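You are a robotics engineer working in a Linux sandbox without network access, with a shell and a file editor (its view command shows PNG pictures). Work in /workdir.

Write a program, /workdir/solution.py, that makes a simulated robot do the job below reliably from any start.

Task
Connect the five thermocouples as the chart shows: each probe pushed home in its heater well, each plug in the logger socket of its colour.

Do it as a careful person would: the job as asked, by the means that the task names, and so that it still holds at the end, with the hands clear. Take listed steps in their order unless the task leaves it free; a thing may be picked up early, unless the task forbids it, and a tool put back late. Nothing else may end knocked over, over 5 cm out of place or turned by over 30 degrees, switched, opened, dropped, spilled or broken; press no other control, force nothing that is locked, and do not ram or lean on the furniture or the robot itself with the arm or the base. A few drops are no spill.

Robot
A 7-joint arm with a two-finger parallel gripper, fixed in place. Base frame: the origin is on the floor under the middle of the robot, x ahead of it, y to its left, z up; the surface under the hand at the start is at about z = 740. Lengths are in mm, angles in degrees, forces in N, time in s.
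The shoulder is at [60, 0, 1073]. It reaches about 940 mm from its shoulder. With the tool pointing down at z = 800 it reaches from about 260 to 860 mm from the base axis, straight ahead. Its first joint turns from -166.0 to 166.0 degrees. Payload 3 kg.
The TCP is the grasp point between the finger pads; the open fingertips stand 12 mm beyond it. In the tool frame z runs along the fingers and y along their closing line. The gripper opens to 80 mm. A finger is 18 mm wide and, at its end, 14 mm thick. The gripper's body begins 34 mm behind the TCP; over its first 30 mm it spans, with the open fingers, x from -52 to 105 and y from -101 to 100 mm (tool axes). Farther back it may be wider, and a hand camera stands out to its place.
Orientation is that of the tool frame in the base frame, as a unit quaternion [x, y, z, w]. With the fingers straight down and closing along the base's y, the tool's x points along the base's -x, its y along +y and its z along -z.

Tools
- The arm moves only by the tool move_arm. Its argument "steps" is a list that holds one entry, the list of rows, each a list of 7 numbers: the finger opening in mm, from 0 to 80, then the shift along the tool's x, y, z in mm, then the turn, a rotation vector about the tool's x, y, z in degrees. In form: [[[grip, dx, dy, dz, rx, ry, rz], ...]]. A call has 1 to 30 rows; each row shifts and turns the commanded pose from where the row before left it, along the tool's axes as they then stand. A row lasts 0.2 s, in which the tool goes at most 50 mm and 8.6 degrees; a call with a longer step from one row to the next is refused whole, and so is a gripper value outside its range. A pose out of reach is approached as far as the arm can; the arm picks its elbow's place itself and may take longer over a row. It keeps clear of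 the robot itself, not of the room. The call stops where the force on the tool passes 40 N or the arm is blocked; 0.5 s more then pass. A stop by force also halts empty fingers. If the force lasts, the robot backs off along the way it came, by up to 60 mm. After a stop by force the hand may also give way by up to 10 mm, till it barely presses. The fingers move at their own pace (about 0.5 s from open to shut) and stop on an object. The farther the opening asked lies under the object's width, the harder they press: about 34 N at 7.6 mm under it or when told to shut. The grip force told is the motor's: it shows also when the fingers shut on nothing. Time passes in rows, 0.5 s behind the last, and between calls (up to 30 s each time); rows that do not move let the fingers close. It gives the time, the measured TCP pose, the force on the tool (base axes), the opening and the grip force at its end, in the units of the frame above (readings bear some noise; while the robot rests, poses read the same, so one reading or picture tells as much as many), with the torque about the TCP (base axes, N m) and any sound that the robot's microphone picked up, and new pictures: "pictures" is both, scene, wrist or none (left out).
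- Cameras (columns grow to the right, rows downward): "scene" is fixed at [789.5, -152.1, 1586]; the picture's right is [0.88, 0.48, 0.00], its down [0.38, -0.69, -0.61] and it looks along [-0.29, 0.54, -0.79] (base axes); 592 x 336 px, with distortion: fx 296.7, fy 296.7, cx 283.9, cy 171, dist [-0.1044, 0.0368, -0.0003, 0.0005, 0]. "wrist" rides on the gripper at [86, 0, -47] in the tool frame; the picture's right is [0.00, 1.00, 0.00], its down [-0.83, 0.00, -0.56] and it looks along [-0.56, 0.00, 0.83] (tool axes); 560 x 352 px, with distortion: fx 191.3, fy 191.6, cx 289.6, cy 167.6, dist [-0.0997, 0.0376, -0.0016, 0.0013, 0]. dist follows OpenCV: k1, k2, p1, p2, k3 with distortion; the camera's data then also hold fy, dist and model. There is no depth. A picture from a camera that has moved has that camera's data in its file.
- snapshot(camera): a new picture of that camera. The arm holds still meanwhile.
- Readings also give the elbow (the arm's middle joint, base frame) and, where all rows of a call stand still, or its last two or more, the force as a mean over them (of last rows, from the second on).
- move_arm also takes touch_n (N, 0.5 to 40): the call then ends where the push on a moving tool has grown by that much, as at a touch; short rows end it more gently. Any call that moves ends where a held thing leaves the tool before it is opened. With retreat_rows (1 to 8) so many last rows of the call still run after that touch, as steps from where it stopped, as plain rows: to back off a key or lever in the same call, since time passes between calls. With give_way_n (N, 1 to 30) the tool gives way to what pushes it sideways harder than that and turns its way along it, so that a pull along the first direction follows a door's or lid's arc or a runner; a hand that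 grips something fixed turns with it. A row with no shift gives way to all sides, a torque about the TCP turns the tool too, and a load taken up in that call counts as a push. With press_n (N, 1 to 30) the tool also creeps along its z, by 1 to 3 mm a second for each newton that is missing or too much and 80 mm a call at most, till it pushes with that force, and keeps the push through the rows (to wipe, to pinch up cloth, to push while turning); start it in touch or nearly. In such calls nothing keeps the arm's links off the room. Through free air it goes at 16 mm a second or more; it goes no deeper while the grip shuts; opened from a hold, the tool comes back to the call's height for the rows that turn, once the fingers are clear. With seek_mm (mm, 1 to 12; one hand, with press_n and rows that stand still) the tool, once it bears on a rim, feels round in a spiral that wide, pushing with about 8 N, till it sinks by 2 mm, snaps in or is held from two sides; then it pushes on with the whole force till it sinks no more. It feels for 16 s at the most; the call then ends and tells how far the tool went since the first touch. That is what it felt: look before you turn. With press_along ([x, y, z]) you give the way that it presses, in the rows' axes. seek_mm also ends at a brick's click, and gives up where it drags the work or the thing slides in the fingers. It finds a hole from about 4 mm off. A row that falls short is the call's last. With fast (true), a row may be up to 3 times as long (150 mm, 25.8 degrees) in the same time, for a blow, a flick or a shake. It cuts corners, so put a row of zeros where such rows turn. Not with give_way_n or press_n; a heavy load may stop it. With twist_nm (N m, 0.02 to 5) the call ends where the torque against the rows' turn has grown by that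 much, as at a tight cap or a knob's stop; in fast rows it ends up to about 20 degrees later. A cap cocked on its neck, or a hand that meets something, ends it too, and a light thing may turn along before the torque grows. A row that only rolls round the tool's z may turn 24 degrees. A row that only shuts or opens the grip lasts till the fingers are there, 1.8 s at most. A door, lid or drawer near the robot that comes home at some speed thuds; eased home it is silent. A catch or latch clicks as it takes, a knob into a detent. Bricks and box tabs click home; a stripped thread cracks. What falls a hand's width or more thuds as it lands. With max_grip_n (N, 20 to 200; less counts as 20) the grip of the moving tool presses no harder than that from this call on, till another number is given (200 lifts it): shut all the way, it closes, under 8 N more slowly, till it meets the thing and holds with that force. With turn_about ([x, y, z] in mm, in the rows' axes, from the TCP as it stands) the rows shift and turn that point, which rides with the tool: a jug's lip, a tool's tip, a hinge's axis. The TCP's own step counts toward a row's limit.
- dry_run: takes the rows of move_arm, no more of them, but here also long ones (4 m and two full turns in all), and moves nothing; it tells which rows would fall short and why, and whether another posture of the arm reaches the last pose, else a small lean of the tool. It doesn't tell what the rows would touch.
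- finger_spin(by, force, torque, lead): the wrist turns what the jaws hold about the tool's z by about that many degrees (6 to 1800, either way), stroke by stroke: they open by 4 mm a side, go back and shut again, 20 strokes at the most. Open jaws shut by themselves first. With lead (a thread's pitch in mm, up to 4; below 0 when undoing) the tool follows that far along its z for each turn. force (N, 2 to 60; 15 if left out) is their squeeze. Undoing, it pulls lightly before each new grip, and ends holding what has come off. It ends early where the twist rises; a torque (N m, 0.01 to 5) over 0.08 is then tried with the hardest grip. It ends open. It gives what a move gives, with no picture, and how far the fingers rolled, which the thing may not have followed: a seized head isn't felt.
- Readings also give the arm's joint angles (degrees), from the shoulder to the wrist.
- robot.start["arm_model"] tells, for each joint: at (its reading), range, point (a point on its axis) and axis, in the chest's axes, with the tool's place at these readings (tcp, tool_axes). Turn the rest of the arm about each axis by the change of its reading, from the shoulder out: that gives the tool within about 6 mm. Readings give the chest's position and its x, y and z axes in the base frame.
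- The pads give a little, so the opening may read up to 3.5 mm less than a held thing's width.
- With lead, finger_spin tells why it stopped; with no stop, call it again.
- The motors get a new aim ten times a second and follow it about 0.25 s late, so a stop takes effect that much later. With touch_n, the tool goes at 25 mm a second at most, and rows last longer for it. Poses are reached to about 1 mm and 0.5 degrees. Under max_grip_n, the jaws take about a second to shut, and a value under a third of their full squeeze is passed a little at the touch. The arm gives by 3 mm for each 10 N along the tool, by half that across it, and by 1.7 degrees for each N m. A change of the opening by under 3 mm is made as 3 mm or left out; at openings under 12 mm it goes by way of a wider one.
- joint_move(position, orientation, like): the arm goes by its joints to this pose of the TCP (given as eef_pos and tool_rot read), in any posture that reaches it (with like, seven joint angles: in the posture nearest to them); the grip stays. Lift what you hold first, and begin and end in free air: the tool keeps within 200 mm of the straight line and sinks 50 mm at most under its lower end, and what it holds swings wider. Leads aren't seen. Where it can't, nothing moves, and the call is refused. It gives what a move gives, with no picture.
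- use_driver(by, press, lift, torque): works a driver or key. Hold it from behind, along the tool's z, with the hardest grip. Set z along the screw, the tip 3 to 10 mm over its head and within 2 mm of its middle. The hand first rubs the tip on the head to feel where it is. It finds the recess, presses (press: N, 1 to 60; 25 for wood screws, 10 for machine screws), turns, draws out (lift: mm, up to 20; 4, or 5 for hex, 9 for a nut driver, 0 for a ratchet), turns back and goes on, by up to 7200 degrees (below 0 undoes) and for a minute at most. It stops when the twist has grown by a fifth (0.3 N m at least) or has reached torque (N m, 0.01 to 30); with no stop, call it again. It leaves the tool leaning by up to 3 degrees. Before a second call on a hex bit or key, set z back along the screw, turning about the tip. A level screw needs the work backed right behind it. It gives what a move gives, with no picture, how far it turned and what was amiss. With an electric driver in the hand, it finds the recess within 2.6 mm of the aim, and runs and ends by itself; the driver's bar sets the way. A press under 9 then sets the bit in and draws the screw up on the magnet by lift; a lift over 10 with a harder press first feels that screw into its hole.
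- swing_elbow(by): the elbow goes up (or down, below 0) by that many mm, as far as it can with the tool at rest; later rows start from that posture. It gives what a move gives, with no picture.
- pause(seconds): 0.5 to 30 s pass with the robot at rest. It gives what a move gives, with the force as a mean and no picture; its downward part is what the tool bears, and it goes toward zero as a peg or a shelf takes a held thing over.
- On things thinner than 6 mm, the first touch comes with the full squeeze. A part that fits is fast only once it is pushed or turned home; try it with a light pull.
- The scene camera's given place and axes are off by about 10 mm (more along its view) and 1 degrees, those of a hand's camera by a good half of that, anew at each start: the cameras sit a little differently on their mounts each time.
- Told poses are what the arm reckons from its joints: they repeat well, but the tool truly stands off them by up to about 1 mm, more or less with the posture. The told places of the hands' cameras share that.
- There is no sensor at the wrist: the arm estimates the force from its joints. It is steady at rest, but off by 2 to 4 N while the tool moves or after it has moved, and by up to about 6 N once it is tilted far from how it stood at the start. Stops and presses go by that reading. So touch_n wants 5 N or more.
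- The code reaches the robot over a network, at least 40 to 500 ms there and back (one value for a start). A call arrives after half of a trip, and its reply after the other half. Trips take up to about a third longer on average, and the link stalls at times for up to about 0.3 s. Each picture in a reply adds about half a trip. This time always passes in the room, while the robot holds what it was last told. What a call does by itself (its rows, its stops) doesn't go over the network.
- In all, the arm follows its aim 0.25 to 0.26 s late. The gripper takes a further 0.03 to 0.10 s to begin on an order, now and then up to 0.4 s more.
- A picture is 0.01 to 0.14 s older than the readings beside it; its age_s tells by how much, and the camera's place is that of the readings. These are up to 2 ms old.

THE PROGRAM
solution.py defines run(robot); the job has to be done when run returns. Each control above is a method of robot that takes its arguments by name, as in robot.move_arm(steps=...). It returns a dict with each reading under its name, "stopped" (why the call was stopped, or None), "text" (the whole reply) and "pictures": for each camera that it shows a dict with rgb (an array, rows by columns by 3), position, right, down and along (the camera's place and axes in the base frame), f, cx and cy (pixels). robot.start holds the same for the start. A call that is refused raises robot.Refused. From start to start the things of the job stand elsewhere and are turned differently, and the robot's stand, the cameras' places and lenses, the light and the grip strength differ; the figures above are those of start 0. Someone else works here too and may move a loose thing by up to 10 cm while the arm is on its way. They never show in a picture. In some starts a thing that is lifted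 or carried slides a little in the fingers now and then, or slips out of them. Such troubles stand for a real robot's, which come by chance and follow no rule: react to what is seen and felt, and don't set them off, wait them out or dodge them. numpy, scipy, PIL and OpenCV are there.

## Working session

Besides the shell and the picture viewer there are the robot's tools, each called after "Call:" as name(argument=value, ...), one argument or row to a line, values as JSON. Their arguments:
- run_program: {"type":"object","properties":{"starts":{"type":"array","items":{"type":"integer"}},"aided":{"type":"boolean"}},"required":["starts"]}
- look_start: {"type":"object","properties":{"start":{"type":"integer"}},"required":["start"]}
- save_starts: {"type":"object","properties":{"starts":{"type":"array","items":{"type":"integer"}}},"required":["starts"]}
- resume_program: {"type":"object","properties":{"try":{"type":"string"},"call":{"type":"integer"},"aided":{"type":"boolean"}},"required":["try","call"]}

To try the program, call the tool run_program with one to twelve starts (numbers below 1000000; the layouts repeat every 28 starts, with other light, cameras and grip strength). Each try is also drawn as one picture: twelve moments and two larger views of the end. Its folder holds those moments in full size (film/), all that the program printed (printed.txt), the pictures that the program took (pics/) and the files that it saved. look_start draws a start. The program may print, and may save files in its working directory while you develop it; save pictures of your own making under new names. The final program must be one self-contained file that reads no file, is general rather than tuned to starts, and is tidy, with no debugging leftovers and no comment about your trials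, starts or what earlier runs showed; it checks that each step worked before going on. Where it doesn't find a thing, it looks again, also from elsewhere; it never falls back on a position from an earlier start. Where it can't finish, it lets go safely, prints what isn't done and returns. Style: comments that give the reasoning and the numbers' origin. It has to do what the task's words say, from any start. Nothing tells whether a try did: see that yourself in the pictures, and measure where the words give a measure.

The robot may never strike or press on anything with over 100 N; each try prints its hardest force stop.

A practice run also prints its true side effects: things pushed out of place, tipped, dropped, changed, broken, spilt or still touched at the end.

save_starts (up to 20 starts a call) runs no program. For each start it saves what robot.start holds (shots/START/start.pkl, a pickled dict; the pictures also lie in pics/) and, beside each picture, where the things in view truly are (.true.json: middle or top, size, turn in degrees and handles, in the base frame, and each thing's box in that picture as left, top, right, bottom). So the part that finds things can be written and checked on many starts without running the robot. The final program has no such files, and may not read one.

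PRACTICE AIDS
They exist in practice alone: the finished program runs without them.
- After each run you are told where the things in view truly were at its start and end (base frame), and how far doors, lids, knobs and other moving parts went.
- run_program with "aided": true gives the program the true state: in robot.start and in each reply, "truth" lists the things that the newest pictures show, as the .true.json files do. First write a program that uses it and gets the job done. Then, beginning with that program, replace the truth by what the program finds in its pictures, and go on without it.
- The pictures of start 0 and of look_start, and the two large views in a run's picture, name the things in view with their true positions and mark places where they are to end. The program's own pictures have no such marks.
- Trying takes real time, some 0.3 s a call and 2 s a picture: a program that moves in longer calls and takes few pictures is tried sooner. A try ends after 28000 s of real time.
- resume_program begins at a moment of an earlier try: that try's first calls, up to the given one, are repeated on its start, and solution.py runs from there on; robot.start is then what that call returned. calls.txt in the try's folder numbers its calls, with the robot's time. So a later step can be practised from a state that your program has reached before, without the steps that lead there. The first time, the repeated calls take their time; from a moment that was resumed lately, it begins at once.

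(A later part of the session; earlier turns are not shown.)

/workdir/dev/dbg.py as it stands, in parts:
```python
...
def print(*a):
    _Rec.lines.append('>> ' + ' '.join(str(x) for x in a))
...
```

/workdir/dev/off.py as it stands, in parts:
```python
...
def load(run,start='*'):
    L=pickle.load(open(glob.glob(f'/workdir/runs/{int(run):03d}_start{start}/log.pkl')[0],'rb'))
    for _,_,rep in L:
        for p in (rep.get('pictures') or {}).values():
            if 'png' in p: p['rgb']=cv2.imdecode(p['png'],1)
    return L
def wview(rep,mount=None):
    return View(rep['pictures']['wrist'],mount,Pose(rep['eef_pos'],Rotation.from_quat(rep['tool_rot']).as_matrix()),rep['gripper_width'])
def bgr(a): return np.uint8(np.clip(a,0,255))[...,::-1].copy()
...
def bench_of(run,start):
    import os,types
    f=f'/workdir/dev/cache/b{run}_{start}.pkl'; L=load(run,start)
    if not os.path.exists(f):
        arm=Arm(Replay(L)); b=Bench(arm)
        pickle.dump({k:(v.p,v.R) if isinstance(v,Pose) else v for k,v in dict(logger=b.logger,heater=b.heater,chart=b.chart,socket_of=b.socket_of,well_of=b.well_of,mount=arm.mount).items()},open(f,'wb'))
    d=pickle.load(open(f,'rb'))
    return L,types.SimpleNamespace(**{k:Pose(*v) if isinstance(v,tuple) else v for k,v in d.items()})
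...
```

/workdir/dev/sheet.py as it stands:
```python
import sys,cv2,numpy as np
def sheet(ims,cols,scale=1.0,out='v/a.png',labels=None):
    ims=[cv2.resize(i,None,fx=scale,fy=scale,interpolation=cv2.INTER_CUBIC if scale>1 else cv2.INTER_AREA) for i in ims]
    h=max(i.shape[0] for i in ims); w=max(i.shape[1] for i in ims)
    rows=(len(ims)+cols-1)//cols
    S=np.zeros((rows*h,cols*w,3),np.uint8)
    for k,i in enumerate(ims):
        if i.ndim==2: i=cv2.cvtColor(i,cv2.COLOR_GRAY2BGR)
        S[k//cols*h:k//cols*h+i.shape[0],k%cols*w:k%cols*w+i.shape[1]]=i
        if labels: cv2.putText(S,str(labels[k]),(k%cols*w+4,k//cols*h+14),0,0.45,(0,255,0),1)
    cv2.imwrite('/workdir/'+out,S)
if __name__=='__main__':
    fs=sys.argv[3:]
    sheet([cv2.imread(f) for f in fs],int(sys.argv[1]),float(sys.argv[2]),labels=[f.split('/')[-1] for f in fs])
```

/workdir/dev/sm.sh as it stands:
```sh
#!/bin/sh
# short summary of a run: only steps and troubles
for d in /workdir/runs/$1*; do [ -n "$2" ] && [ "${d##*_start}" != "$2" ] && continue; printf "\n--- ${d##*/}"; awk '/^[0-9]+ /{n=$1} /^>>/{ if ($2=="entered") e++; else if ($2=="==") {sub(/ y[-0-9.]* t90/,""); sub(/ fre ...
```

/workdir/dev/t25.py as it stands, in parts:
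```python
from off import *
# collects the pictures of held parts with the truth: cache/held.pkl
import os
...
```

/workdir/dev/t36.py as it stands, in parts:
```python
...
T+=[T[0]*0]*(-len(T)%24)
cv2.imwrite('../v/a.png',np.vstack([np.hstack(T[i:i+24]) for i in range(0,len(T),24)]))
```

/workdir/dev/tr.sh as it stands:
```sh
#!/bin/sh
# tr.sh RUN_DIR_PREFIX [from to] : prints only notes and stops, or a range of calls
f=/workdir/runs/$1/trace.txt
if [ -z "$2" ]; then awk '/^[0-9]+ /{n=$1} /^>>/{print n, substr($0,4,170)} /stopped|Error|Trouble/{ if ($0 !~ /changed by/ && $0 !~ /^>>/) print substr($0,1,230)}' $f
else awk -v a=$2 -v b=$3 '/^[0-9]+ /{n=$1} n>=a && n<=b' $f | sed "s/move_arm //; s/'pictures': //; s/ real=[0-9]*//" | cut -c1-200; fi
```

Call:
run_program(
  starts=[547,575,539,567,595,512,517,521,522,523,526,529],
  aided=true,
)

```text
start 547: the program ran to its end; ended at 1123 s after 393 calls; force stops 1, the hardest at 56 N; side effects: none; picture: runs/040_start547/film.png
truly, at the start (base frame, mm): yellow thermocouple lead middle [617.0, 261.0, 742.0]; thermocouple plug middle [746.0, 306.0, 746.0], turned -80.0 degrees; thermocouple probe middle [759.0, 264.0, 747.0], turned -80.0 degrees; black thermocouple lead middle [294.0, 478.0, 742.0]; thermocouple plug middle [385.0, 580.0, 747.0], turned -33.0 degrees; thermocouple probe middle [351.0, 608.0, 747.0], turned -33.0 degrees; blue thermocouple lead middle [93.0, 758.0, 742.0]; thermocouple plug middle [228.0, 779.0, 746.0], turned -72.0 degrees; thermocouple probe middle [219.0, 822.0, 747.0], turned -72.0 degrees; purple thermocouple lead middle [723.0, 290.0, 747.0]; thermocouple plug middle [746.0, 423.0, 746.0], turned -20.0 degrees; thermocouple probe middle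 [789.0, 413.0, 747.0], turned -20.0 degrees; orange thermocouple lead middle [396.0, 616.0, 742.0]; thermocouple plug middle [468.0, 732.0, 746.0], turned -23.0 degrees; thermocouple probe middle [429.0, 754.0, 747.0], turned -23.0 degrees
truly, at the end (base frame, mm): yellow thermocouple lead middle [544.0, 524.0, 821.0]; thermocouple plug middle [431.0, 537.0, 776.0], turned -45.0 degrees; thermocouple probe middle [633.0, 545.0, 837.0], turned -70.0 degrees; black thermocouple lead middle [459.0, 602.0, 813.0]; thermocouple plug middle [465.0, 503.0, 776.0], turned -45.0 degrees; thermocouple probe middle [544.0, 635.0, 837.0], turned 140.0 degrees; blue thermocouple lead middle [557.0, 508.0, 830.0]; thermocouple plug middle [498.0, 470.0, 776.0], turned -45.0 degrees; thermocouple probe middle [662.0, 516.0, 837.0], turned 139.0 degrees; purple thermocouple lead middle [498.0, 532.0, 821.0]; thermocouple plug middle [531.0, 437.0, 776.0], turned -45.0 degrees; thermocouple probe middle [573.0, 605.0, 837.0], turned 136.0 degrees; orange thermocouple lead middle [515.0, 505.0, 817.0]; thermocouple plug middle [564.0, 404.0, 776.0], turned -45.0 degrees; thermocouple probe middle [603.0, 575.0, 837.0], turned 174.0 degrees
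>> All five thermocouples are connected. real 2476

start 575: the program ran to its end; ended at 1174 s after 419 calls; force stops 0; side effects: none; picture: runs/040_start575/film.png
truly, at the start (base frame, mm): yellow thermocouple lead middle [617.0, 261.0, 742.0]; thermocouple plug middle [746.0, 306.0, 746.0], turned -80.0 degrees; thermocouple probe middle [759.0, 264.0, 747.0], turned -80.0 degrees; black thermocouple lead middle [294.0, 478.0, 742.0]; thermocouple plug middle [385.0, 580.0, 747.0], turned -33.0 degrees; thermocouple probe middle [351.0, 608.0, 747.0], turned -33.0 degrees; blue thermocouple lead middle [93.0, 758.0, 742.0]; thermocouple plug middle [228.0, 779.0, 746.0], turned -72.0 degrees; thermocouple probe middle [219.0, 822.0, 747.0], turned -72.0 degrees; purple thermocouple lead middle [723.0, 290.0, 747.0]; thermocouple plug middle [746.0, 423.0, 746.0], turned -20.0 degrees; thermocouple probe middle [789.0, 413.0, 747.0], turned -20.0 degrees; orange thermocouple lead middle [396.0, 616.0, 742.0]; thermocouple plug middle [468.0, 732.0, 746.0], turned -23.0 degrees; thermocouple probe middle [429.0, 754.0, 747.0], turned -23.0 degrees
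truly, at the end (base frame, mm): yellow thermocouple lead middle [533.0, 512.0, 822.0]; thermocouple plug middle [431.0, 537.0, 776.0], turned -45.0 degrees; thermocouple probe middle [633.0, 546.0, 837.0], turned 166.0 degrees; black thermocouple lead middle [458.0, 602.0, 814.0]; thermocouple plug middle [465.0, 503.0, 776.0], turned -45.0 degrees; thermocouple probe middle [544.0, 635.0, 837.0], turned 144.0 degrees; blue thermocouple lead middle [557.0, 510.0, 831.0]; thermocouple plug middle [498.0, 470.0, 776.0], turned -45.0 degrees; thermocouple probe middle [662.0, 516.0, 837.0], turned 136.0 degrees; purple thermocouple lead middle [498.0, 529.0, 821.0]; thermocouple plug middle [531.0, 437.0, 776.0], turned -45.0 degrees; thermocouple probe middle [573.0, 605.0, 837.0], turned 136.0 degrees; orange thermocouple lead middle [514.0, 505.0, 817.0]; thermocouple plug middle [564.0, 404.0, 776.0], turned -45.0 degrees; thermocouple probe middle [603.0, 575.0, 837.0], turned 165.0 degrees
>> All five thermocouples are connected. real 2588

start 539: the program ran to its end; ended at 978 s after 302 calls; force stops 1, the hardest at 40 N; side effects: none; picture: runs/040_start539/film.png
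truly, at the start (base frame, mm): yellow thermocouple lead middle [627.0, 31.0, 744.0]; thermocouple plug middle [731.0, 118.0, 746.0], turned -58.0 degrees; thermocouple probe middle [760.0, 84.0, 747.0], turned -60.0 degrees; black thermocouple lead middle [280.0, 425.0, 743.0]; thermocouple plug middle [399.0, 490.0, 746.0], turned -53.0 degrees; thermocouple probe middle [377.0, 528.0, 747.0], turned -50.0 degrees; blue thermocouple lead middle [301.0, 619.0, 742.0]; thermocouple plug middle [428.0, 674.0, 746.0], turned -43.0 degrees; thermocouple probe middle [399.0, 708.0, 747.0], turned -43.0 degrees; purple thermocouple lead middle [594.0, 27.0, 744.0]; thermocouple plug middle [604.0, 161.0, 746.0], turned -17.0 degrees; thermocouple probe middle [649.0, 159.0, 747.0], turned -15.0 degrees; orange thermocouple lead middle [234.0, 447.0, 743.0]; thermocouple plug middle [319.0, 554.0, 746.0], turned -33.0 degrees; thermocouple probe middle [283.0, 578.0, 747.0], turned -26.0 degrees
truly, at the end (base frame, mm): yellow thermocouple lead middle [499.0, 311.0, 816.0]; thermocouple plug middle [396.0, 360.0, 776.0], turned -45.0 degrees; thermocouple probe middle [597.0, 369.0, 837.0], turned 124.0 degrees; black thermocouple lead middle [475.0, 361.0, 831.0]; thermocouple plug middle [429.0, 326.0, 776.0], turned -45.0 degrees; thermocouple probe middle [508.0, 458.0, 837.0], turned -101.0 degrees; blue thermocouple lead middle [526.0, 316.0, 829.0]; thermocouple plug middle [463.0, 293.0, 776.0], turned -45.0 degrees; thermocouple probe middle [627.0, 339.0, 837.0], turned 141.0 degrees; purple thermocouple lead middle [555.0, 297.0, 831.0]; thermocouple plug middle [496.0, 260.0, 776.0], turned -45.0 degrees; thermocouple probe middle [538.0, 428.0, 837.0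], turned 135.0 degrees; orange thermocouple lead middle [493.0, 320.0, 822.0]; thermocouple plug middle [529.0, 227.0, 776.0], turned -45.0 degrees; thermocouple probe middle [568.0, 398.0, 837.0], turned 132.0 degrees
>> All five thermocouples are connected. real 2463

start 567: the program ran to its end; ended at 983 s after 320 calls; force stops 0; side effects: none; picture: runs/040_start567/film.png
truly, at the start (base frame, mm): yellow thermocouple lead middle [627.0, 31.0, 744.0]; thermocouple plug middle [731.0, 118.0, 746.0], turned -58.0 degrees; thermocouple probe middle [760.0, 84.0, 747.0], turned -60.0 degrees; black thermocouple lead middle [280.0, 425.0, 743.0]; thermocouple plug middle [400.0, 490.0, 746.0], turned -53.0 degrees; thermocouple probe middle [377.0, 528.0, 747.0], turned -50.0 degrees; blue thermocouple lead middle [301.0, 618.0, 742.0]; thermocouple plug middle [428.0, 674.0, 746.0], turned -43.0 degrees; thermocouple probe middle [400.0, 708.0, 747.0], turned -43.0 degrees; purple thermocouple lead middle [594.0, 27.0, 744.0]; thermocouple plug middle [604.0, 161.0, 746.0], turned -17.0 degrees; thermocouple probe middle [649.0, 158.0, 747.0], turned -15.0 degrees; orange thermocouple lead middle [234.0, 447.0, 743.0]; thermocouple plug middle [320.0, 554.0, 746.0], turned -33.0 degrees; thermocouple probe middle [283.0, 578.0, 747.0], turned -26.0 degrees
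truly, at the end (base frame, mm): yellow thermocouple lead middle [498.0, 311.0, 817.0]; thermocouple plug middle [396.0, 360.0, 776.0], turned -45.0 degrees; thermocouple probe middle [598.0, 368.0, 837.0], turned 130.0 degrees; black thermocouple lead middle [471.0, 373.0, 832.0]; thermocouple plug middle [429.0, 326.0, 776.0], turned -45.0 degrees; thermocouple probe middle [509.0, 457.0, 837.0], turned -103.0 degrees; blue thermocouple lead middle [524.0, 325.0, 829.0]; thermocouple plug middle [463.0, 293.0, 776.0], turned -45.0 degrees; thermocouple probe middle [627.0, 339.0, 837.0], turned 145.0 degrees; purple thermocouple lead middle [555.0, 296.0, 831.0]; thermocouple plug middle [496.0, 260.0, 776.0], turned -45.0 degrees; thermocouple probe middle [538.0, 428.0, 837.0], turned 134.0 degrees; orange thermocouple lead middle [493.0, 321.0, 820.0]; thermocouple plug middle [529.0, 227.0, 776.0], turned -45.0 degrees; thermocouple probe middle [568.0, 398.0, 837.0], turned 129.0 degrees
>> All five thermocouples are connected. real 2460

start 595: the program ran to its end; ended at 1160 s after 374 calls; force stops 1, the hardest at 50 N; side effects: none; picture: runs/040_start595/film.png
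truly, at the start (base frame, mm): yellow thermocouple lead middle [627.0, 31.0, 744.0]; thermocouple plug middle [731.0, 118.0, 746.0], turned -58.0 degrees; thermocouple probe middle [760.0, 84.0, 747.0], turned -60.0 degrees; black thermocouple lead middle [280.0, 425.0, 743.0]; thermocouple plug middle [399.0, 490.0, 746.0], turned -53.0 degrees; thermocouple probe middle [377.0, 528.0, 747.0], turned -50.0 degrees; blue thermocouple lead middle [301.0, 619.0, 742.0]; thermocouple plug middle [428.0, 674.0, 746.0], turned -43.0 degrees; thermocouple probe middle [399.0, 708.0, 747.0], turned -43.0 degrees; purple thermocouple lead middle [594.0, 27.0, 744.0]; thermocouple plug middle [604.0, 161.0, 746.0], turned -17.0 degrees; thermocouple probe middle [649.0, 159.0, 747.0], turned -15.0 degrees; orange thermocouple lead middle [234.0, 447.0, 743.0]; thermocouple plug middle [319.0, 554.0, 746.0], turned -33.0 degrees; thermocouple probe middle [283.0, 578.0, 747.0], turned -26.0 degrees
truly, at the end (base frame, mm): yellow thermocouple lead middle [499.0, 310.0, 816.0]; thermocouple plug middle [396.0, 359.0, 776.0], turned -45.0 degrees; thermocouple probe middle [597.0, 369.0, 837.0], turned 133.0 degrees; black thermocouple lead middle [440.0, 381.0, 825.0]; thermocouple plug middle [430.0, 326.0, 776.0], turned -45.0 degrees; thermocouple probe middle [508.0, 458.0, 837.0], turned -5.0 degrees; blue thermocouple lead middle [517.0, 335.0, 832.0]; thermocouple plug middle [463.0, 293.0, 776.0], turned -45.0 degrees; thermocouple probe middle [627.0, 339.0, 837.0], turned 144.0 degrees; purple thermocouple lead middle [486.0, 350.0, 828.0]; thermocouple plug middle [496.0, 260.0, 776.0], turned -45.0 degrees; thermocouple probe middle [538.0, 428.0, 837.0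], turned 136.0 degrees; orange thermocouple lead middle [492.0, 337.0, 818.0]; thermocouple plug middle [529.0, 227.0, 776.0], turned -45.0 degrees; thermocouple probe middle [568.0, 398.0, 837.0], turned 162.0 degrees
>> All five thermocouples are connected. real 2826

start 512: the program ran to its end; ended at 1321 s after 426 calls; force stops 1, the hardest at 40 N; side effects: none; picture: runs/040_start512/film.png
truly, at the start (base frame, mm): yellow thermocouple lead middle [579.0, 107.0, 742.0]; thermocouple plug middle [600.0, 242.0, 746.0], turned -18.0 degrees; thermocouple probe middle [643.0, 233.0, 747.0], turned -18.0 degrees; black thermocouple lead middle [152.0, 487.0, 742.0]; thermocouple plug middle [262.0, 573.0, 746.0], turned -56.0 degrees; thermocouple probe middle [228.0, 599.0, 747.0], turned -44.0 degrees; blue thermocouple lead middle [283.0, 725.0, 747.0]; thermocouple plug middle [391.0, 787.0, 746.0], turned -10.0 degrees; thermocouple probe middle [349.0, 799.0, 747.0], turned -10.0 degrees; purple thermocouple lead middle [586.0, 294.0, 742.0]; thermocouple plug middle [662.0, 405.0, 746.0], turned -39.0 degrees; thermocouple probe middle [699.0, 381.0, 747.0], turned -39.0 degrees; orange thermocouple lead middle [149.0, 608.0, 742.0]; thermocouple plug middle [246.0, 703.0, 746.0], turned -38.0 degrees; thermocouple probe middle [214.0, 734.0, 747.0], turned -36.0 degrees
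truly, at the end (base frame, mm): yellow thermocouple lead middle [430.0, 453.0, 815.0]; thermocouple plug middle [325.0, 501.0, 776.0], turned -45.0 degrees; thermocouple probe middle [527.0, 510.0, 837.0], turned 137.0 degrees; black thermocouple lead middle [354.0, 562.0, 803.0]; thermocouple plug middle [358.0, 468.0, 776.0], turned -45.0 degrees; thermocouple probe middle [437.0, 599.0, 837.0], turned 136.0 degrees; blue thermocouple lead middle [453.0, 481.0, 837.0]; thermocouple plug middle [392.0, 435.0, 776.0], turned -45.0 degrees; thermocouple probe middle [556.0, 480.0, 837.0], turned 105.0 degrees; purple thermocouple lead middle [437.0, 462.0, 837.0]; thermocouple plug middle [425.0, 401.0, 776.0], turned -45.0 degrees; thermocouple probe middle [467.0, 569.0, 837.0], turned 137.0 degrees; orange thermocouple lead middle [430.0, 461.0, 819.0]; thermocouple plug middle [458.0, 368.0, 776.0], turned -45.0 degrees; thermocouple probe middle [497.0, 540.0, 837.0], turned -105.0 degrees
>> All five thermocouples are connected. real 3120

start 517: the program ran to its end; ended at 865 s after 276 calls; force stops 1, the hardest at 40 N; side effects: none; picture: runs/040_start517/film.png
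truly, at the start (base frame, mm): yellow thermocouple lead middle [688.0, 205.0, 744.0]; thermocouple plug middle [801.0, 278.0, 746.0], turned -59.0 degrees; thermocouple probe middle [825.0, 242.0, 747.0], turned -69.0 degrees; black thermocouple lead middle [378.0, 603.0, 742.0]; thermocouple plug middle [502.0, 662.0, 746.0], turned -55.0 degrees; thermocouple probe middle [481.0, 701.0, 747.0], turned -55.0 degrees; blue thermocouple lead middle [133.0, 745.0, 742.0]; thermocouple plug middle [270.0, 741.0, 746.0], turned -82.0 degrees; thermocouple probe middle [269.0, 786.0, 747.0], turned -82.0 degrees; purple thermocouple lead middle [644.0, 226.0, 742.0]; thermocouple plug middle [716.0, 342.0, 746.0], turned -43.0 degrees; thermocouple probe middle [752.0, 316.0, 747.0], turned -45.0 degrees; orange thermocouple lead middle [280.0, 604.0, 742.0]; thermocouple plug middle [384.0, 692.0, 746.0], turned -41.0 degrees; thermocouple probe middle [354.0, 724.0, 747.0], turned -41.0 degrees
truly, at the end (base frame, mm): yellow thermocouple lead middle [572.0, 454.0, 817.0]; thermocouple plug middle [467.0, 501.0, 776.0], turned -45.0 degrees; thermocouple probe middle [668.0, 510.0, 837.0], turned 131.0 degrees; black thermocouple lead middle [493.0, 563.0, 802.0]; thermocouple plug middle [500.0, 468.0, 776.0], turned -45.0 degrees; thermocouple probe middle [579.0, 599.0, 837.0], turned 137.0 degrees; blue thermocouple lead middle [626.0, 415.0, 822.0]; thermocouple plug middle [533.0, 435.0, 776.0], turned -45.0 degrees; thermocouple probe middle [698.0, 480.0, 837.0], turned 135.0 degrees; purple thermocouple lead middle [623.0, 435.0, 836.0]; thermocouple plug middle [567.0, 401.0, 776.0], turned -45.0 degrees; thermocouple probe middle [609.0, 569.0,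 837.0], turned 135.0 degrees; orange thermocouple lead middle [568.0, 456.0, 829.0]; thermocouple plug middle [600.0, 368.0, 776.0], turned -45.0 degrees; thermocouple probe middle [639.0, 540.0, 837.0], turned 135.0 degrees
>> All five thermocouples are connected. real 2006

start 521: the program ran to its end; ended at 1594 s after 525 calls; force stops 0; side effects: none; picture: runs/040_start521/film.png
truly, at the start (base frame, mm): yellow thermocouple lead middle [634.0, 97.0, 742.0]; thermocouple plug middle [764.0, 138.0, 746.0], turned -81.0 degrees; thermocouple probe middle [776.0, 95.0, 747.0], turned -81.0 degrees; black thermocouple lead middle [380.0, 459.0, 742.0]; thermocouple plug middle [497.0, 528.0, 746.0], turned -50.0 degrees; thermocouple probe middle [473.0, 566.0, 747.0], turned -50.0 degrees; blue thermocouple lead middle [394.0, 633.0, 743.0]; thermocouple plug middle [516.0, 692.0, 746.0], turned -56.0 degrees; thermocouple probe middle [495.0, 731.0, 747.0], turned -56.0 degrees; purple thermocouple lead middle [686.0, 195.0, 742.0]; thermocouple plug middle [792.0, 281.0, 746.0], turned -60.0 degrees; thermocouple probe middle [818.0, 245.0, 747.0], turned -60.0 degrees; orange thermocouple lead middle [296.0, 563.0, 742.0]; thermocouple plug middle [429.0, 593.0, 746.0], turned -68.0 degrees; thermocouple probe middle [416.0, 636.0, 747.0], turned -67.0 degrees
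truly, at the end (base frame, mm): yellow thermocouple lead middle [606.0, 348.0, 813.0]; thermocouple plug middle [502.0, 395.0, 776.0], turned -45.0 degrees; thermocouple probe middle [703.0, 404.0, 837.0], turned 137.0 degrees; black thermocouple lead middle [528.0, 450.0, 801.0]; thermocouple plug middle [536.0, 362.0, 776.0], turned -45.0 degrees; thermocouple probe middle [614.0, 493.0, 837.0], turned -75.0 degrees; blue thermocouple lead middle [628.0, 375.0, 824.0]; thermocouple plug middle [569.0, 329.0, 776.0], turned -45.0 degrees; thermocouple probe middle [733.0, 374.0, 837.0], turned 139.0 degrees; purple thermocouple lead middle [565.0, 393.0, 819.0]; thermocouple plug middle [602.0, 295.0, 776.0], turned -45.0 degrees; thermocouple probe middle [644.0, 464.0, 837.0], turned -177.0 degrees; orange thermocouple lead middle [602.0, 365.0, 816.0]; thermocouple plug middle [635.0, 262.0, 776.0], turned -45.0 degrees; thermocouple probe middle [674.0, 434.0, 837.0], turned 45.0 degrees
>> All five thermocouples are connected. real 3690

start 522: the program ran to its end; ended at 1328 s after 387 calls; force stops 1, the hardest at 40 N; side effects: none; picture: runs/040_start522/film.png
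truly, at the start (base frame, mm): yellow thermocouple lead middle [689.0, 169.0, 744.0]; thermocouple plug middle [805.0, 241.0, 746.0], turned -67.0 degrees; thermocouple probe middle [827.0, 203.0, 747.0], turned -68.0 degrees; black thermocouple lead middle [272.0, 442.0, 742.0]; thermocouple plug middle [390.0, 511.0, 746.0], turned -50.0 degrees; thermocouple probe middle [365.0, 548.0, 747.0], turned -50.0 degrees; blue thermocouple lead middle [433.0, 616.0, 742.0]; thermocouple plug middle [533.0, 708.0, 746.0], turned -12.0 degrees; thermocouple probe middle [492.0, 722.0, 747.0], turned -12.0 degrees; purple thermocouple lead middle [666.0, 184.0, 744.0]; thermocouple plug middle [724.0, 309.0, 746.0], turned -33.0 degrees; thermocouple probe middle [763.0, 286.0, 747.0], turned -36.0 degrees; orange thermocouple lead middle [299.0, 590.0, 742.0]; thermocouple plug middle [405.0, 677.0, 746.0], turned -42.0 degrees; thermocouple probe middle [375.0, 710.0, 747.0], turned -42.0 degrees
truly, at the end (base frame, mm): yellow thermocouple lead middle [565.0, 390.0, 817.0]; thermocouple plug middle [467.0, 430.0, 776.0], turned -45.0 degrees; thermocouple probe middle [668.0, 439.0, 837.0], turned 137.0 degrees; black thermocouple lead middle [495.0, 491.0, 802.0]; thermocouple plug middle [500.0, 397.0, 776.0], turned -45.0 degrees; thermocouple probe middle [579.0, 528.0, 837.0], turned 136.0 degrees; blue thermocouple lead middle [584.0, 403.0, 833.0]; thermocouple plug middle [533.0, 364.0, 776.0], turned -45.0 degrees; thermocouple probe middle [698.0, 410.0, 837.0], turned 139.0 degrees; purple thermocouple lead middle [543.0, 435.0, 826.0]; thermocouple plug middle [567.0, 331.0, 776.0], turned -45.0 degrees; thermocouple probe middle [609.0, 499.0,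 837.0], turned 136.0 degrees; orange thermocouple lead middle [569.0, 394.0, 821.0]; thermocouple plug middle [600.0, 297.0, 776.0], turned -45.0 degrees; thermocouple probe middle [639.0, 469.0, 837.0], turned 136.0 degrees
>> All five thermocouples are connected. real 2718

start 523: the program ran to its end; ended at 908 s after 269 calls; force stops 0; side effects: none; picture: runs/040_start523/film.png
truly, at the start (base frame, mm): yellow thermocouple lead middle [765.0, 65.0, 742.0]; thermocouple plug middle [852.0, 171.0, 746.0], turned -48.0 degrees; thermocouple probe middle [885.0, 141.0, 747.0], turned -48.0 degrees; black thermocouple lead middle [357.0, 437.0, 742.0]; thermocouple plug middle [479.0, 499.0, 746.0], turned -54.0 degrees; thermocouple probe middle [458.0, 537.0, 747.0], turned -54.0 degrees; blue thermocouple lead middle [396.0, 588.0, 743.0]; thermocouple plug middle [434.0, 718.0, 747.0], turned -9.0 degrees; thermocouple probe middle [392.0, 730.0, 747.0], turned -16.0 degrees; purple thermocouple lead middle [669.0, 155.0, 742.0]; thermocouple plug middle [766.0, 252.0, 746.0], turned -54.0 degrees; thermocouple probe middle [796.0, 219.0, 747.0], turned -54.0 degrees; orange thermocouple lead middle [408.0, 613.0, 745.0]; thermocouple plug middle [536.0, 661.0, 746.0], turned -61.0 degrees; thermocouple probe middle [518.0, 701.0, 747.0], turned -60.0 degrees
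truly, at the end (base frame, mm): yellow thermocouple lead middle [645.0, 387.0, 816.0]; thermocouple plug middle [538.0, 430.0, 776.0], turned -45.0 degrees; thermocouple probe middle [739.0, 439.0, 837.0], turned 134.0 degrees; black thermocouple lead middle [632.0, 414.0, 843.0]; thermocouple plug middle [571.0, 397.0, 776.0], turned -45.0 degrees; thermocouple probe middle [650.0, 528.0, 837.0], turned 134.0 degrees; blue thermocouple lead middle [656.0, 418.0, 826.0]; thermocouple plug middle [604.0, 364.0, 776.0], turned -45.0 degrees; thermocouple probe middle [769.0, 409.0, 837.0], turned -50.0 degrees; purple thermocouple lead middle [696.0, 368.0, 857.0]; thermocouple plug middle [638.0, 330.0, 776.0], turned -45.0 degrees; thermocouple probe middle [680.0, 499.0, 837.0], turned 134.0 degrees; orange thermocouple lead middle [669.0, 387.0, 828.0]; thermocouple plug middle [671.0, 297.0, 776.0], turned -45.0 degrees; thermocouple probe middle [709.0, 469.0, 837.0], turned -40.0 degrees
>> All five thermocouples are connected. real 2248

start 526: the program ran to its end; ended at 996 s after 297 calls; force stops 0; side effects: none; picture: runs/040_start526/film.png
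truly, at the start (base frame, mm): yellow thermocouple lead middle [656.0, 240.0, 742.0]; thermocouple plug middle [762.0, 329.0, 746.0], turned -67.0 degrees; thermocouple probe middle [784.0, 291.0, 747.0], turned -67.0 degrees; black thermocouple lead middle [252.0, 531.0, 742.0]; thermocouple plug middle [363.0, 610.0, 746.0], turned -46.0 degrees; thermocouple probe middle [336.0, 645.0, 747.0], turned -46.0 degrees; blue thermocouple lead middle [86.0, 663.0, 743.0]; thermocouple plug middle [214.0, 710.0, 747.0], turned -61.0 degrees; thermocouple probe middle [197.0, 751.0, 747.0], turned -61.0 degrees; purple thermocouple lead middle [526.0, 160.0, 740.0]; thermocouple plug middle [572.0, 288.0, 746.0], turned -29.0 degrees; thermocouple probe middle [613.0, 271.0, 747.0], turned -29.0 degrees; orange thermocouple lead middle [261.0, 717.0, 742.0]; thermocouple plug middle [396.0, 735.0, 746.0], turned -73.0 degrees; thermocouple probe middle [388.0, 778.0, 747.0], turned -73.0 degrees
truly, at the end (base frame, mm): yellow thermocouple lead middle [501.0, 453.0, 817.0]; thermocouple plug middle [396.0, 501.0, 776.0], turned -45.0 degrees; thermocouple probe middle [597.0, 510.0, 837.0], turned 135.0 degrees; black thermocouple lead middle [431.0, 543.0, 821.0]; thermocouple plug middle [429.0, 468.0, 776.0], turned -45.0 degrees; thermocouple probe middle [508.0, 599.0, 837.0], turned 171.0 degrees; blue thermocouple lead middle [556.0, 414.0, 822.0]; thermocouple plug middle [463.0, 435.0, 776.0], turned -45.0 degrees; thermocouple probe middle [627.0, 480.0, 837.0], turned 138.0 degrees; purple thermocouple lead middle [470.0, 503.0, 823.0]; thermocouple plug middle [496.0, 401.0, 776.0], turned -45.0 degrees; thermocouple probe middle [538.0, 569.0, 837.0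], turned 137.0 degrees; orange thermocouple lead middle [496.0, 457.0, 828.0]; thermocouple plug middle [529.0, 368.0, 776.0], turned -45.0 degrees; thermocouple probe middle [568.0, 540.0, 837.0], turned 134.0 degrees
>> All five thermocouples are connected. real 2244

start 529: the program ran to its end; ended at 1430 s after 435 calls; force stops 2, the hardest at 43 N; side effects: none; picture: runs/040_start529/film.png
truly, at the start (base frame, mm): yellow thermocouple lead middle [738.0, 150.0, 742.0]; thermocouple plug middle [747.0, 286.0, 746.0], turned -13.0 degrees; thermocouple probe middle [791.0, 281.0, 747.0], turned -13.0 degrees; black thermocouple lead middle [298.0, 577.0, 742.0]; thermocouple plug middle [406.0, 657.0, 746.0], turned -49.0 degrees; thermocouple probe middle [381.0, 693.0, 747.0], turned -49.0 degrees; blue thermocouple lead middle [168.0, 673.0, 744.0]; thermocouple plug middle [257.0, 777.0, 746.0], turned -32.0 degrees; thermocouple probe middle [222.0, 803.0, 747.0], turned -35.0 degrees; purple thermocouple lead middle [643.0, 246.0, 742.0]; thermocouple plug middle [688.0, 374.0, 746.0], turned -29.0 degrees; thermocouple probe middle [729.0, 358.0, 747.0], turned -29.0 degrees; orange thermocouple lead middle [140.0, 615.0, 743.0]; thermocouple plug middle [275.0, 624.0, 746.0], turned -77.0 degrees; thermocouple probe middle [272.0, 668.0, 747.0], turned -77.0 degrees
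truly, at the end (base frame, mm): yellow thermocouple lead middle [507.0, 453.0, 816.0]; thermocouple plug middle [396.0, 501.0, 776.0], turned -45.0 degrees; thermocouple probe middle [597.0, 510.0, 837.0], turned 135.0 degrees; black thermocouple lead middle [423.0, 566.0, 805.0]; thermocouple plug middle [429.0, 468.0, 776.0], turned -45.0 degrees; thermocouple probe middle [508.0, 599.0, 837.0], turned 135.0 degrees; blue thermocouple lead middle [517.0, 454.0, 818.0]; thermocouple plug middle [463.0, 435.0, 776.0], turned -45.0 degrees; thermocouple probe middle [627.0, 480.0, 837.0], turned 115.0 degrees; purple thermocouple lead middle [472.0, 500.0, 823.0]; thermocouple plug middle [496.0, 401.0, 776.0], turned -45.0 degrees; thermocouple probe middle [538.0, 569.0, 837.0], turned 136.0 degrees; orange thermocouple lead middle [509.0, 449.0, 832.0]; thermocouple plug middle [529.0, 368.0, 776.0], turned -45.0 degrees; thermocouple probe middle [568.0, 540.0, 837.0], turned -102.0 degrees
>> All five thermocouples are connected. real 3419
```

```bash
cd /workdir/dev; for s in 547 521 512 529; do ./sm.sh 040 $s; done; grep -h "passed\|force on the tool pass" ../runs/040_start547/trace.txt ../runs/040_start595/trace.txt | cut -c1-220
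```

```text
--- 040_start547
21 black plug [-18 157 6] 13 0.78 free 85 y-33 t89 | 26 shift [-100 80 6] 15 w 34 | 31 black plug: the hand was stopped in row 5: the held thing left the tool; the commanded pos
36 black plug [-20 168 6] 19 0.77 free 85 y-27 t89 | 39 shift [-120 80 6] 0 w 34 | 40 black plug: it is not where it was seen
45 black plug [-20 168 6] 19 0.77 free 85 y-27 t89 | 47 shift [-120 80 6] 0 w 34.0
60 black plug [-121 79 6] 18 0.82 | e1 snap | e0 snap out 0.5
77 black park [-33 199 7] 13 0.81 gap 3 | 82 shift [-60 240 7] 0 w 14.0
95 purple plug [126 -210 6] 24 0.91 | 99 shift [-100 -120 6] 0 w 34.0
112 purple plug [-97 -123 6] 53 0.92 y8 t87 | e1 snap | e0 snap out 0.0
129 orange plug [149 205 6] 22 0.91 | 130 tow [-64 138 12] [-76 -24 0]
141 orange plug [73 172 6] 21 0.91 | 146 shift [20 300 6] -15 w 34.0
159 orange plug [21 296 6] 23 0.92 | e1 snap | e0 snap out 0.0
176 blue plug [13 411 6] -27 0.89 | e3 snap | e0 snap out 0.5
200 yellow plug [44 -290 6] -35 0.9 free 125 | e1 snap | e0 snap out -0.5
218 yellow probe [-16 -301 7] -67 0.93 | e1 snap out -0.2
238 blue probe [-1 359 7] 61 0.93 | e2 snap out 0.5
262 orange probe [33 210 7] 39 0.93 | 267 shift [-80 160 7] -45 w 14.0
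281 orange probe [-80 160 7] 29 0.94 | 286 shift [-120 100 7] -75 w 14.0
299 orange probe [-116 101 7] -9 0.93 | 306 orange probe: the hand was stopped in row 6: the held thing left the tool; the commanded p
312 orange probe [-123 115 7] 17 0.93 | e1 snap out -0.2
331 purple probe [93 -221 7] -22 0.93 | 336 shift [80 -260 7] 30 w 14.0
349 purple probe [81 -258 7] -17 0.93 | e1 snap out 0.0
370 black probe [-58 238 7] 27 0.88 | e1 snap out 0 out 0.9 | 393 All five thermocouples are connected.

--- 040_start521
21 black plug [74 192 7] -5 0.83 | 26 shift [-80 140 6] 0 w 34 | 32 black plug: the hand was stopped in row 2: the held thing left the tool; the commanded pos
37 purple plug [109 -190 7] -15 0.9 | 40 shift [-100 -80 6] -15 w 34.0
53 purple plug [-83 -78 7] 11 0.91 | e1 snap | e0 snap out 0.0
70 orange plug [72 288 7] -23 0.92 | e3 snap | e0 snap out 0.0
95 orange park [46 289 7] 62 0.94 free 84 gap 3
98 blue plug [204 294 7] 1 0.88 | e1 snap | e0 snap out 0.5
116 yellow plug [-12 -271 7] -37 0.9 free 155 | e1 snap | e0 snap out 0.5
134 black plug [66 194 7] 0 0.84 | 139 shift [140 280 6] 0 w 34.0
152 black plug [141 280 7] 5 0.82 | e1 snap | e0 snap out 0.5
170 black probe [80 250 7] -12 0.86 free 89 | 175 shift [-40 300 7] 0 w 14.0
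188 black probe [-38 305 7] -6 0.8 free 13 T[-1 1 5] y142 t98 | 248 black probe: it does not go in
259 black probe [-46 313 7] 3 0.86 T[-1 1 4] y137 t97 | e31 NOSNAP | 317 pressed 851.1 [-6.7 -4.1 20.6] snap out -0.5
323 yellow probe [-49 -276 7] -68 0.93 | e1 NOSNAP | 337 pressed 852.1 [-3.6 -2.3 20.6] snap out -0.8
345 blue probe [115 336 7] 35 0.92 | e1 snap out 0.0
366 orange probe [-55 240 7] 85 0.92 | e1 NOSNAP | 379 pressed 854.4 [-4.8 -1.2 21.2] | 380 pressed 851.7 [-4.2 -1.3 28.6] snap out -0.8
386 purple probe [92 -230 7] -17 0.94 | 391 shift [60 -280 7] 0 w 14.0
404 purple probe [61 -280 7] -25 0.94 | e6 NOSNAP out None out None out None | 443 purple probe: it is not in its seat
451 purple probe [135 41 95] -172 0.88 y145 t87 | 452 nudge [85 54 107] [0 -80 0]
461 purple probe [115 35 95] -133 0.91 | 465 nudge [80 39 107] [0 -100 0]
476 purple probe [107 35 95] -124 0.93 | 477 nudge [86 -34 107] [-23 87 0]
486 purple probe [74 39 84] 177 0.91 free 0 y148 t71 | 491 shift [-40 -180 7] -90 w 14.0
505 purple probe [-42 -175 7] 86 0.93 | e1 snap out 0.2 | 525 All five thermocouples are connected.

--- 040_start512
21 black plug [-10 190 7] -11 0.77 | e1 snap | e0 snap out -0.5
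38 black park [-27 231 7] 3 0.87 gap 12 | 43 shift [-80 220 7] 30 w 14.0
56 blue plug [234 247 7] 35 0.83 | 61 shift [20 380 6] 0 w 25.0
74 blue plug [24 376 7] 21 0.84 | e1 snap | e0 snap out 0.5
92 purple plug [154 -213 7] 6 0.84 | 97 shift [140 -320 6] 0 w 34.0
110 purple plug [141 -318 7] -7 0.83 | e1 NOSNAP | e0 snap out 1.0
127 yellow plug [-5 -285 7] 27 0.87 | e1 NOSNAP | e0 snap out 0.0
145 orange plug [69 261 7] -13 0.88 | 150 shift [60 360 6] 0 w 34.0
163 orange plug [61 360 7] -7 0.88 | e1 NOSNAP | e0 NOSNAP out 5 | e1 snap | e0 snap out 0.0
195 orange probe [17 260 7] 43 0.89 | 200 shift [-120 240 7] 15 w 14.0
213 orange probe [-119 240 7] 64 0.89 | e4 NOSNAP | 237 pressed 853.6 [1.1 -4.7 10.1] snap out 0.8
242 yellow probe [-7 -267 7] -63 0.88 | e1 snap out 0.0
260 purple probe [147 -252 7] -14 0.89 | e1 snap out 0.5
281 blue probe [136 290 7] 82 0.88 | 341 blue probe: it does not go in
351 blue probe [133 287 7] 111 0.87 | e17 snap out 0.8
371 black probe [-58 181 7] 43 0.85 | 376 shift [-40 280 7] 0 w 14.0
389 black probe [-37 282 7] 43 0.85 | e1 snap out 0 out 3 | 421 pressed 873.5 [0.8 -0.5 28.4] out 0.8 out -0.2 | 426 All five thermocouples are connected.

--- 040_start529
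21 black plug [101 196 6] -4 0.81 | 24 shift [-80 140 6] 0 w 34.0
40 black plug [-77 132 6] -28 0.81 | e1 snap | e0 snap out 0.5
57 purple plug [100 -203 6] 16 0.87 | 62 shift [-40 -200 6] 0 w 34.0
75 purple plug [-39 -199 6] 19 0.87 | e1 snap | e0 snap out 0.5
92 orange plug [-13 268 6] -32 0.9 | e1 snap | e0 snap out 0.0
110 blue plug [76 379 6] 45 0.88 free 170 | 115 shift [-0 420 6] 0 w 34.0
130 blue plug [4 425 6] 63 0.88 | e1 snap | e0 snap out 0.5
148 yellow plug [80 -308 6] 32 0.89 | e2 NOSNAP | e0 NOSNAP | 208 yellow plug: it does not go in
217 yellow plug [81 -305 6] 16 0.9 | e15 snap | e0 snap out -0.5
235 yellow probe [45 -249 7] -45 0.91 | 240 shift [-80 -260 7] -45 w 14.0
253 yellow probe [-79 -259 7] -89 0.91 | e1 snap out 0.0
270 blue probe [15 333 7] 66 0.89 | e1 snap out 0.5
293 orange probe [20 51 68] 87 0.92 | 298 shift [-80 260 7] 15 w 14.0
311 orange probe [-67 218 7] 107 0.89 | 316 shift [-80 260 7] 0 w 14.0
329 orange probe [-67 218 7] 110 0.89 | e1 snap out 0.0
346 purple probe [101 -230 7] -19 0.9 | 351 shift [120 -280 7] 0 w 14.0
364 purple probe [119 -280 7] -19 0.91 | e4 snap out 0.5
395 black probe [84 222 7] 22 0.87 | 400 shift [80 260 7] -30 w 14.0
413 black probe [81 258 7] 0 0.87 | e1 snap out 0 | 435 All five thermocouples are connected.
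124 move_arm n=15 {'touch_n': 33.0} t=346.7 real=738 p=[533.9, 439.3, 781.6] F=[-2.6, -2.1, -2.9] w=24.4 q=[55, 42, -12, 103, 14, 36, -11]  stopped in row 14: the force on the tool passed its limit at 56 N (the
312 move_arm n=1 {} t=1001.4 real=2427 p=[369.9, 403.7, 767.2] F=[-0.7, 0.5, 3.4] w=11.1 q=[71, 30, -15, 130, -43, 25, -52]  stopped in row 1: the force on the tool passed its limit at 50 N (the 
```

```bash
cd /workdir/dev; sed -n '/def entries/,/def press_down/p' ../src/60_job.py; ./tr.sh 040_start521 | awk '$1>=404 && $1<=445' | cut -c1-130;  ./tr.sh 040_start521 | awk '$1>=188 && $1<=205' | cut -c1-130; ./tr.sh 040_start512 | awk '$1>=281 && $1<=300' | cut -c1-130; ./tr.sh 040_start512 | awk '$1>=351 && $1<=368' | cut -c1-130; ./tr.sh 040_start529 | awk '$1>=148 && $1<=175' | cut -c1-130
```

```text
    def entries(self, seat, home):
        """Gets the nose into its hole, and yields the pose to push on to.

        A part pivots easily between the pads, so its nose may be off in the
        plane between them, and rubbing it about would only pivot it more.
        It is set down lightly at one place after another instead."""
        arm, way, nose = self.arm, seat.pose.x, seat.shape.nose
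        tip = seat.pose.at(seat.shape.half[0] + nose, 0, 0)
        for swung, sideways, pitch in TOUCHES:
            offset = swung * np.cross(home.y, way) + sideways * home.y
            spin = turn(home.y * pitch * (seat.shape is PLUG))
            aim = Pose(tip + offset + spin @ (home.p - tip), spin @ home.R)
            if swung and not self.room.fits(aim, arm.opening, self.room.fixed, 2, 0):
                continue
            arm.move(aim.shifted(-way * (nose + 5)), step=5, swing=4, touch_n=9)
            arm.move(aim.shifted(-way * (nose + 3)), aim.shifted(-way * 0.4 * nose), step=1.5, touch_n=8)
            if seat.shape is PROBE and swung and self.depth(seat) < nose - 4:
                # There is no room to lean the hand more; coming back over the well sets a probe straight.
                aim = home.shifted(0.25 * offset)
                arm.move(aim.shifted(-way * self.depth(seat)), aim.shifted(-way * 0.4 * nose), step=1.2, touch_n=10)
            self.check_grip()
            debug("entered", swung, sideways, round(nose - self.depth(seat), 1), (arm.force @ seat.pose.R).round(1))
            if self.depth(seat) < 0.7 * nose:
                yield aim
            self.go(arm.pose.shifted(-way * max(nose + 4 - self.depth(seat), 3)), step=4)

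    def press_down(self, force):
404 == purple probe [  61. -280.    7.] -25 0.94 free 200.0 T[-1  1  0] y-70.0 t90
407 hover 0.91 [-0.8 -1.1 -0.1] -0.0
411 held T[-1  0  2] y-71.0 t102
414 held T[-1  1  2] y134.0 t12
417 entered 0 0 3.3 [-0.4  1.2 -3. ]
420 entered -2 0 3.9 [ 0.4  1.8 -3.5]
424 entered 2 0 4.7 [ 2.1  1.1 -2.2]
428 entered -4 0 6.2 [ 1.1  0.6 -2.8]
432 entered 4 0 7.8 [ 1.3  1.3 -2.3]
436 entered -4.5 0 14.4 [-0.2 -0.1 -2.4]
438 pushed -10.4 [-16.3   1.4  -3.3] 
441 out None T[  2  -3 -15] y145.0 t87
442 out None T[  2  -3 -15] y145.0 t87
443 out None T[  2  -3 -15] y145.0 t87
443 purple probe: it is not in its seat
188 == black probe [-38. 305.   7.] -6 0.8 free 13.0 T[-1  1  5] y142.0 t98
191 hover 0.81 [-0.1 -1.7  0. ] -1.2
195 held T[ 1 -1 -5] y142.0 t98
198 held T[-1  1 -4] y-104.0 t12
201 entered 0 0 1.3 [ 0.8  1.1 -2. ]
204 entered -2 0 1.4 [-1.   0.6 -2.1]
281 == blue probe [136. 290.   7.] 82 0.88 free 200.0 T[0 0 0] y37.0 t90
283 hover 0.86 [-0.2  0.5 -0. ] 0.1
287 held T[-1  0  0] y37.0 t90
290 held T[ 1  0 -2] y136.0 t8
293 entered 0 0 -0.1 [-1.1 -0.9  0.6]
296 entered -2 0 -0.1 [-1.6 -1.4 -1. ]
299 entered 2 0 -0.1 [-2.6 -1.6  0.2]
351 == blue probe [133. 287.   7.] 111 0.87 free 200.0 T[ 0 -1  0] y66.0 t90
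353 hover 0.88 [-0.5  0.7 -0. ] -0.1
357 held T[-1  0  0] y57.0 t90
360 held T[0 0 0] y105.0 t1
363 entered 0 0 20.4 [-2.2 -1.6  1. ]
364 pushed -0.5 [-1.7 -1.1  0.5] snap
366 out 0.8 T[ 0 -1 -1] y105.0 t0
148 == yellow plug [  80. -308.    6.] 32 0.89 free 200.0 T[-1  1 -1] y-13.0 t90
150 hover 0.85 [-0.6 -0.   0.1] 0.1
154 held T[0 0 0] y-13.0 t90
156 held T[0 0 0] y-45.0 t90
159 entered 0 0 3.6 [ 0.2 -0.5  1. ]
162 entered -2 0 4.6 [ 0.8 -0.4 -2.2]
163 pushed 6.9 [-3.7  1.6  0.4] 
164 pushed 6.6 [-4.   0.6  0.3] 
167 entered 2 0 0.7 [ 0.2 -0.9  0.5]
170 entered -4 0 4.1 [-0.4 -1.  -3.5]
173 entered 4 0 1.1 [-0.8  0.4  0.4]
```

```bash
cd /workdir/dev; cat > t48.py <<'E'
from off import *
import re
data=[]
for d in sorted(glob.glob('/workdir/runs/0[34][089]_start*/log.pkl')):
    run=int(d.split('/')[-2][:3]); st=int(d.split('start')[-1].split('/')[0])
    if run not in (38,40): continue
    L,b=bench_of(run,st); c=0; k=None; n=0
    for l in open(d.replace('log.pkl','trace.txt')):
        if l[0].isdigit(): c=int(l.split()[0])
        if l.startswith('>> =='): w=l.split(); k=(w[2],w[3]); n=0
        if l.startswith('>> held') and k[1]=='probe':
            n+=1
            if n==2:
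                for cc in (c,c+1):
                    r=L[cc][2]
                    if (r.get('pictures') or {}).get('wrist'):
                        T=[t for t in r.get('truth') or [] if 'probe' in t['name']]
                        t=min(T,key=lambda t:np.linalg.norm(np.array(t['centre'])-r['eef_pos']))
                        data.append(dict(run=run,st=st,c=cc,first=cc==c,colour=k[0],rep={q:r[q] for q in ('eef_pos','tool_rot','gripper_width')}|{'pictures':{'wrist':r['pictures']['wrist']}},truth=t,line=l.strip(),b=b))
for x in data: x['b']={k:(v.p,v.R) if isinstance(v,Pose) else v for k,v in vars(x['b']).items()}
pickle.dump(data,open('cache/held.pkl','wb'))
print(len(data)); print(sorted(x['truth']['tilt'] for x in data if x['first']))
E
python3 t48.py; cat > t49.py <<'E'
from off import *
D=[x for x in pickle.load(open('cache/held.pkl','rb')) if x['first']]
D.sort(key=lambda x:-x['truth']['tilt']); D=D[:8]+D[-40::5]
ims=[]
for x in D:
    im=cv2.resize(bgr(x['rep']['pictures']['wrist']['rgb'])[100:330,240:340],None,fx=2,fy=2,interpolation=cv2.INTER_CUBIC)
    cv2.putText(im,'%d:%d t%d'%(x['st'],x['c'],x['truth']['tilt']),(2,14),0,.5,(0,0,255),1); ims.append(im)
cv2.imwrite('../v/a.png',np.vstack([np.hstack(ims[:8]),np.hstack(ims[8:])]))
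E
rm -f ../v/a.png; python3 t49.py
```

```text
182
[0, 0, 0, 0, 0, 0, 0, 0, 0, 0, 0, 0, 0, 0, 0, 0, 1, 1, 1, 1, 1, 1, 1, 1, 1, 1, 1, 1, 1, 1, 1, 1, 1, 1, 1, 1, 1, 1, 1, 1, 1, 1, 1, 1, 1, 1, 1, 1, 1, 1, 1, 1, 1, 1, 1, 1, 1, 1, 1, 1, 1, 1, 1, 1, 1, 1, 1, 1, 1, 1, 1, 1, 1, 1, 1, 2, 2, 2, 2, 2, 3, 4, 4, 4, 5, 5, 6, 7, 8, 12, 12]
```

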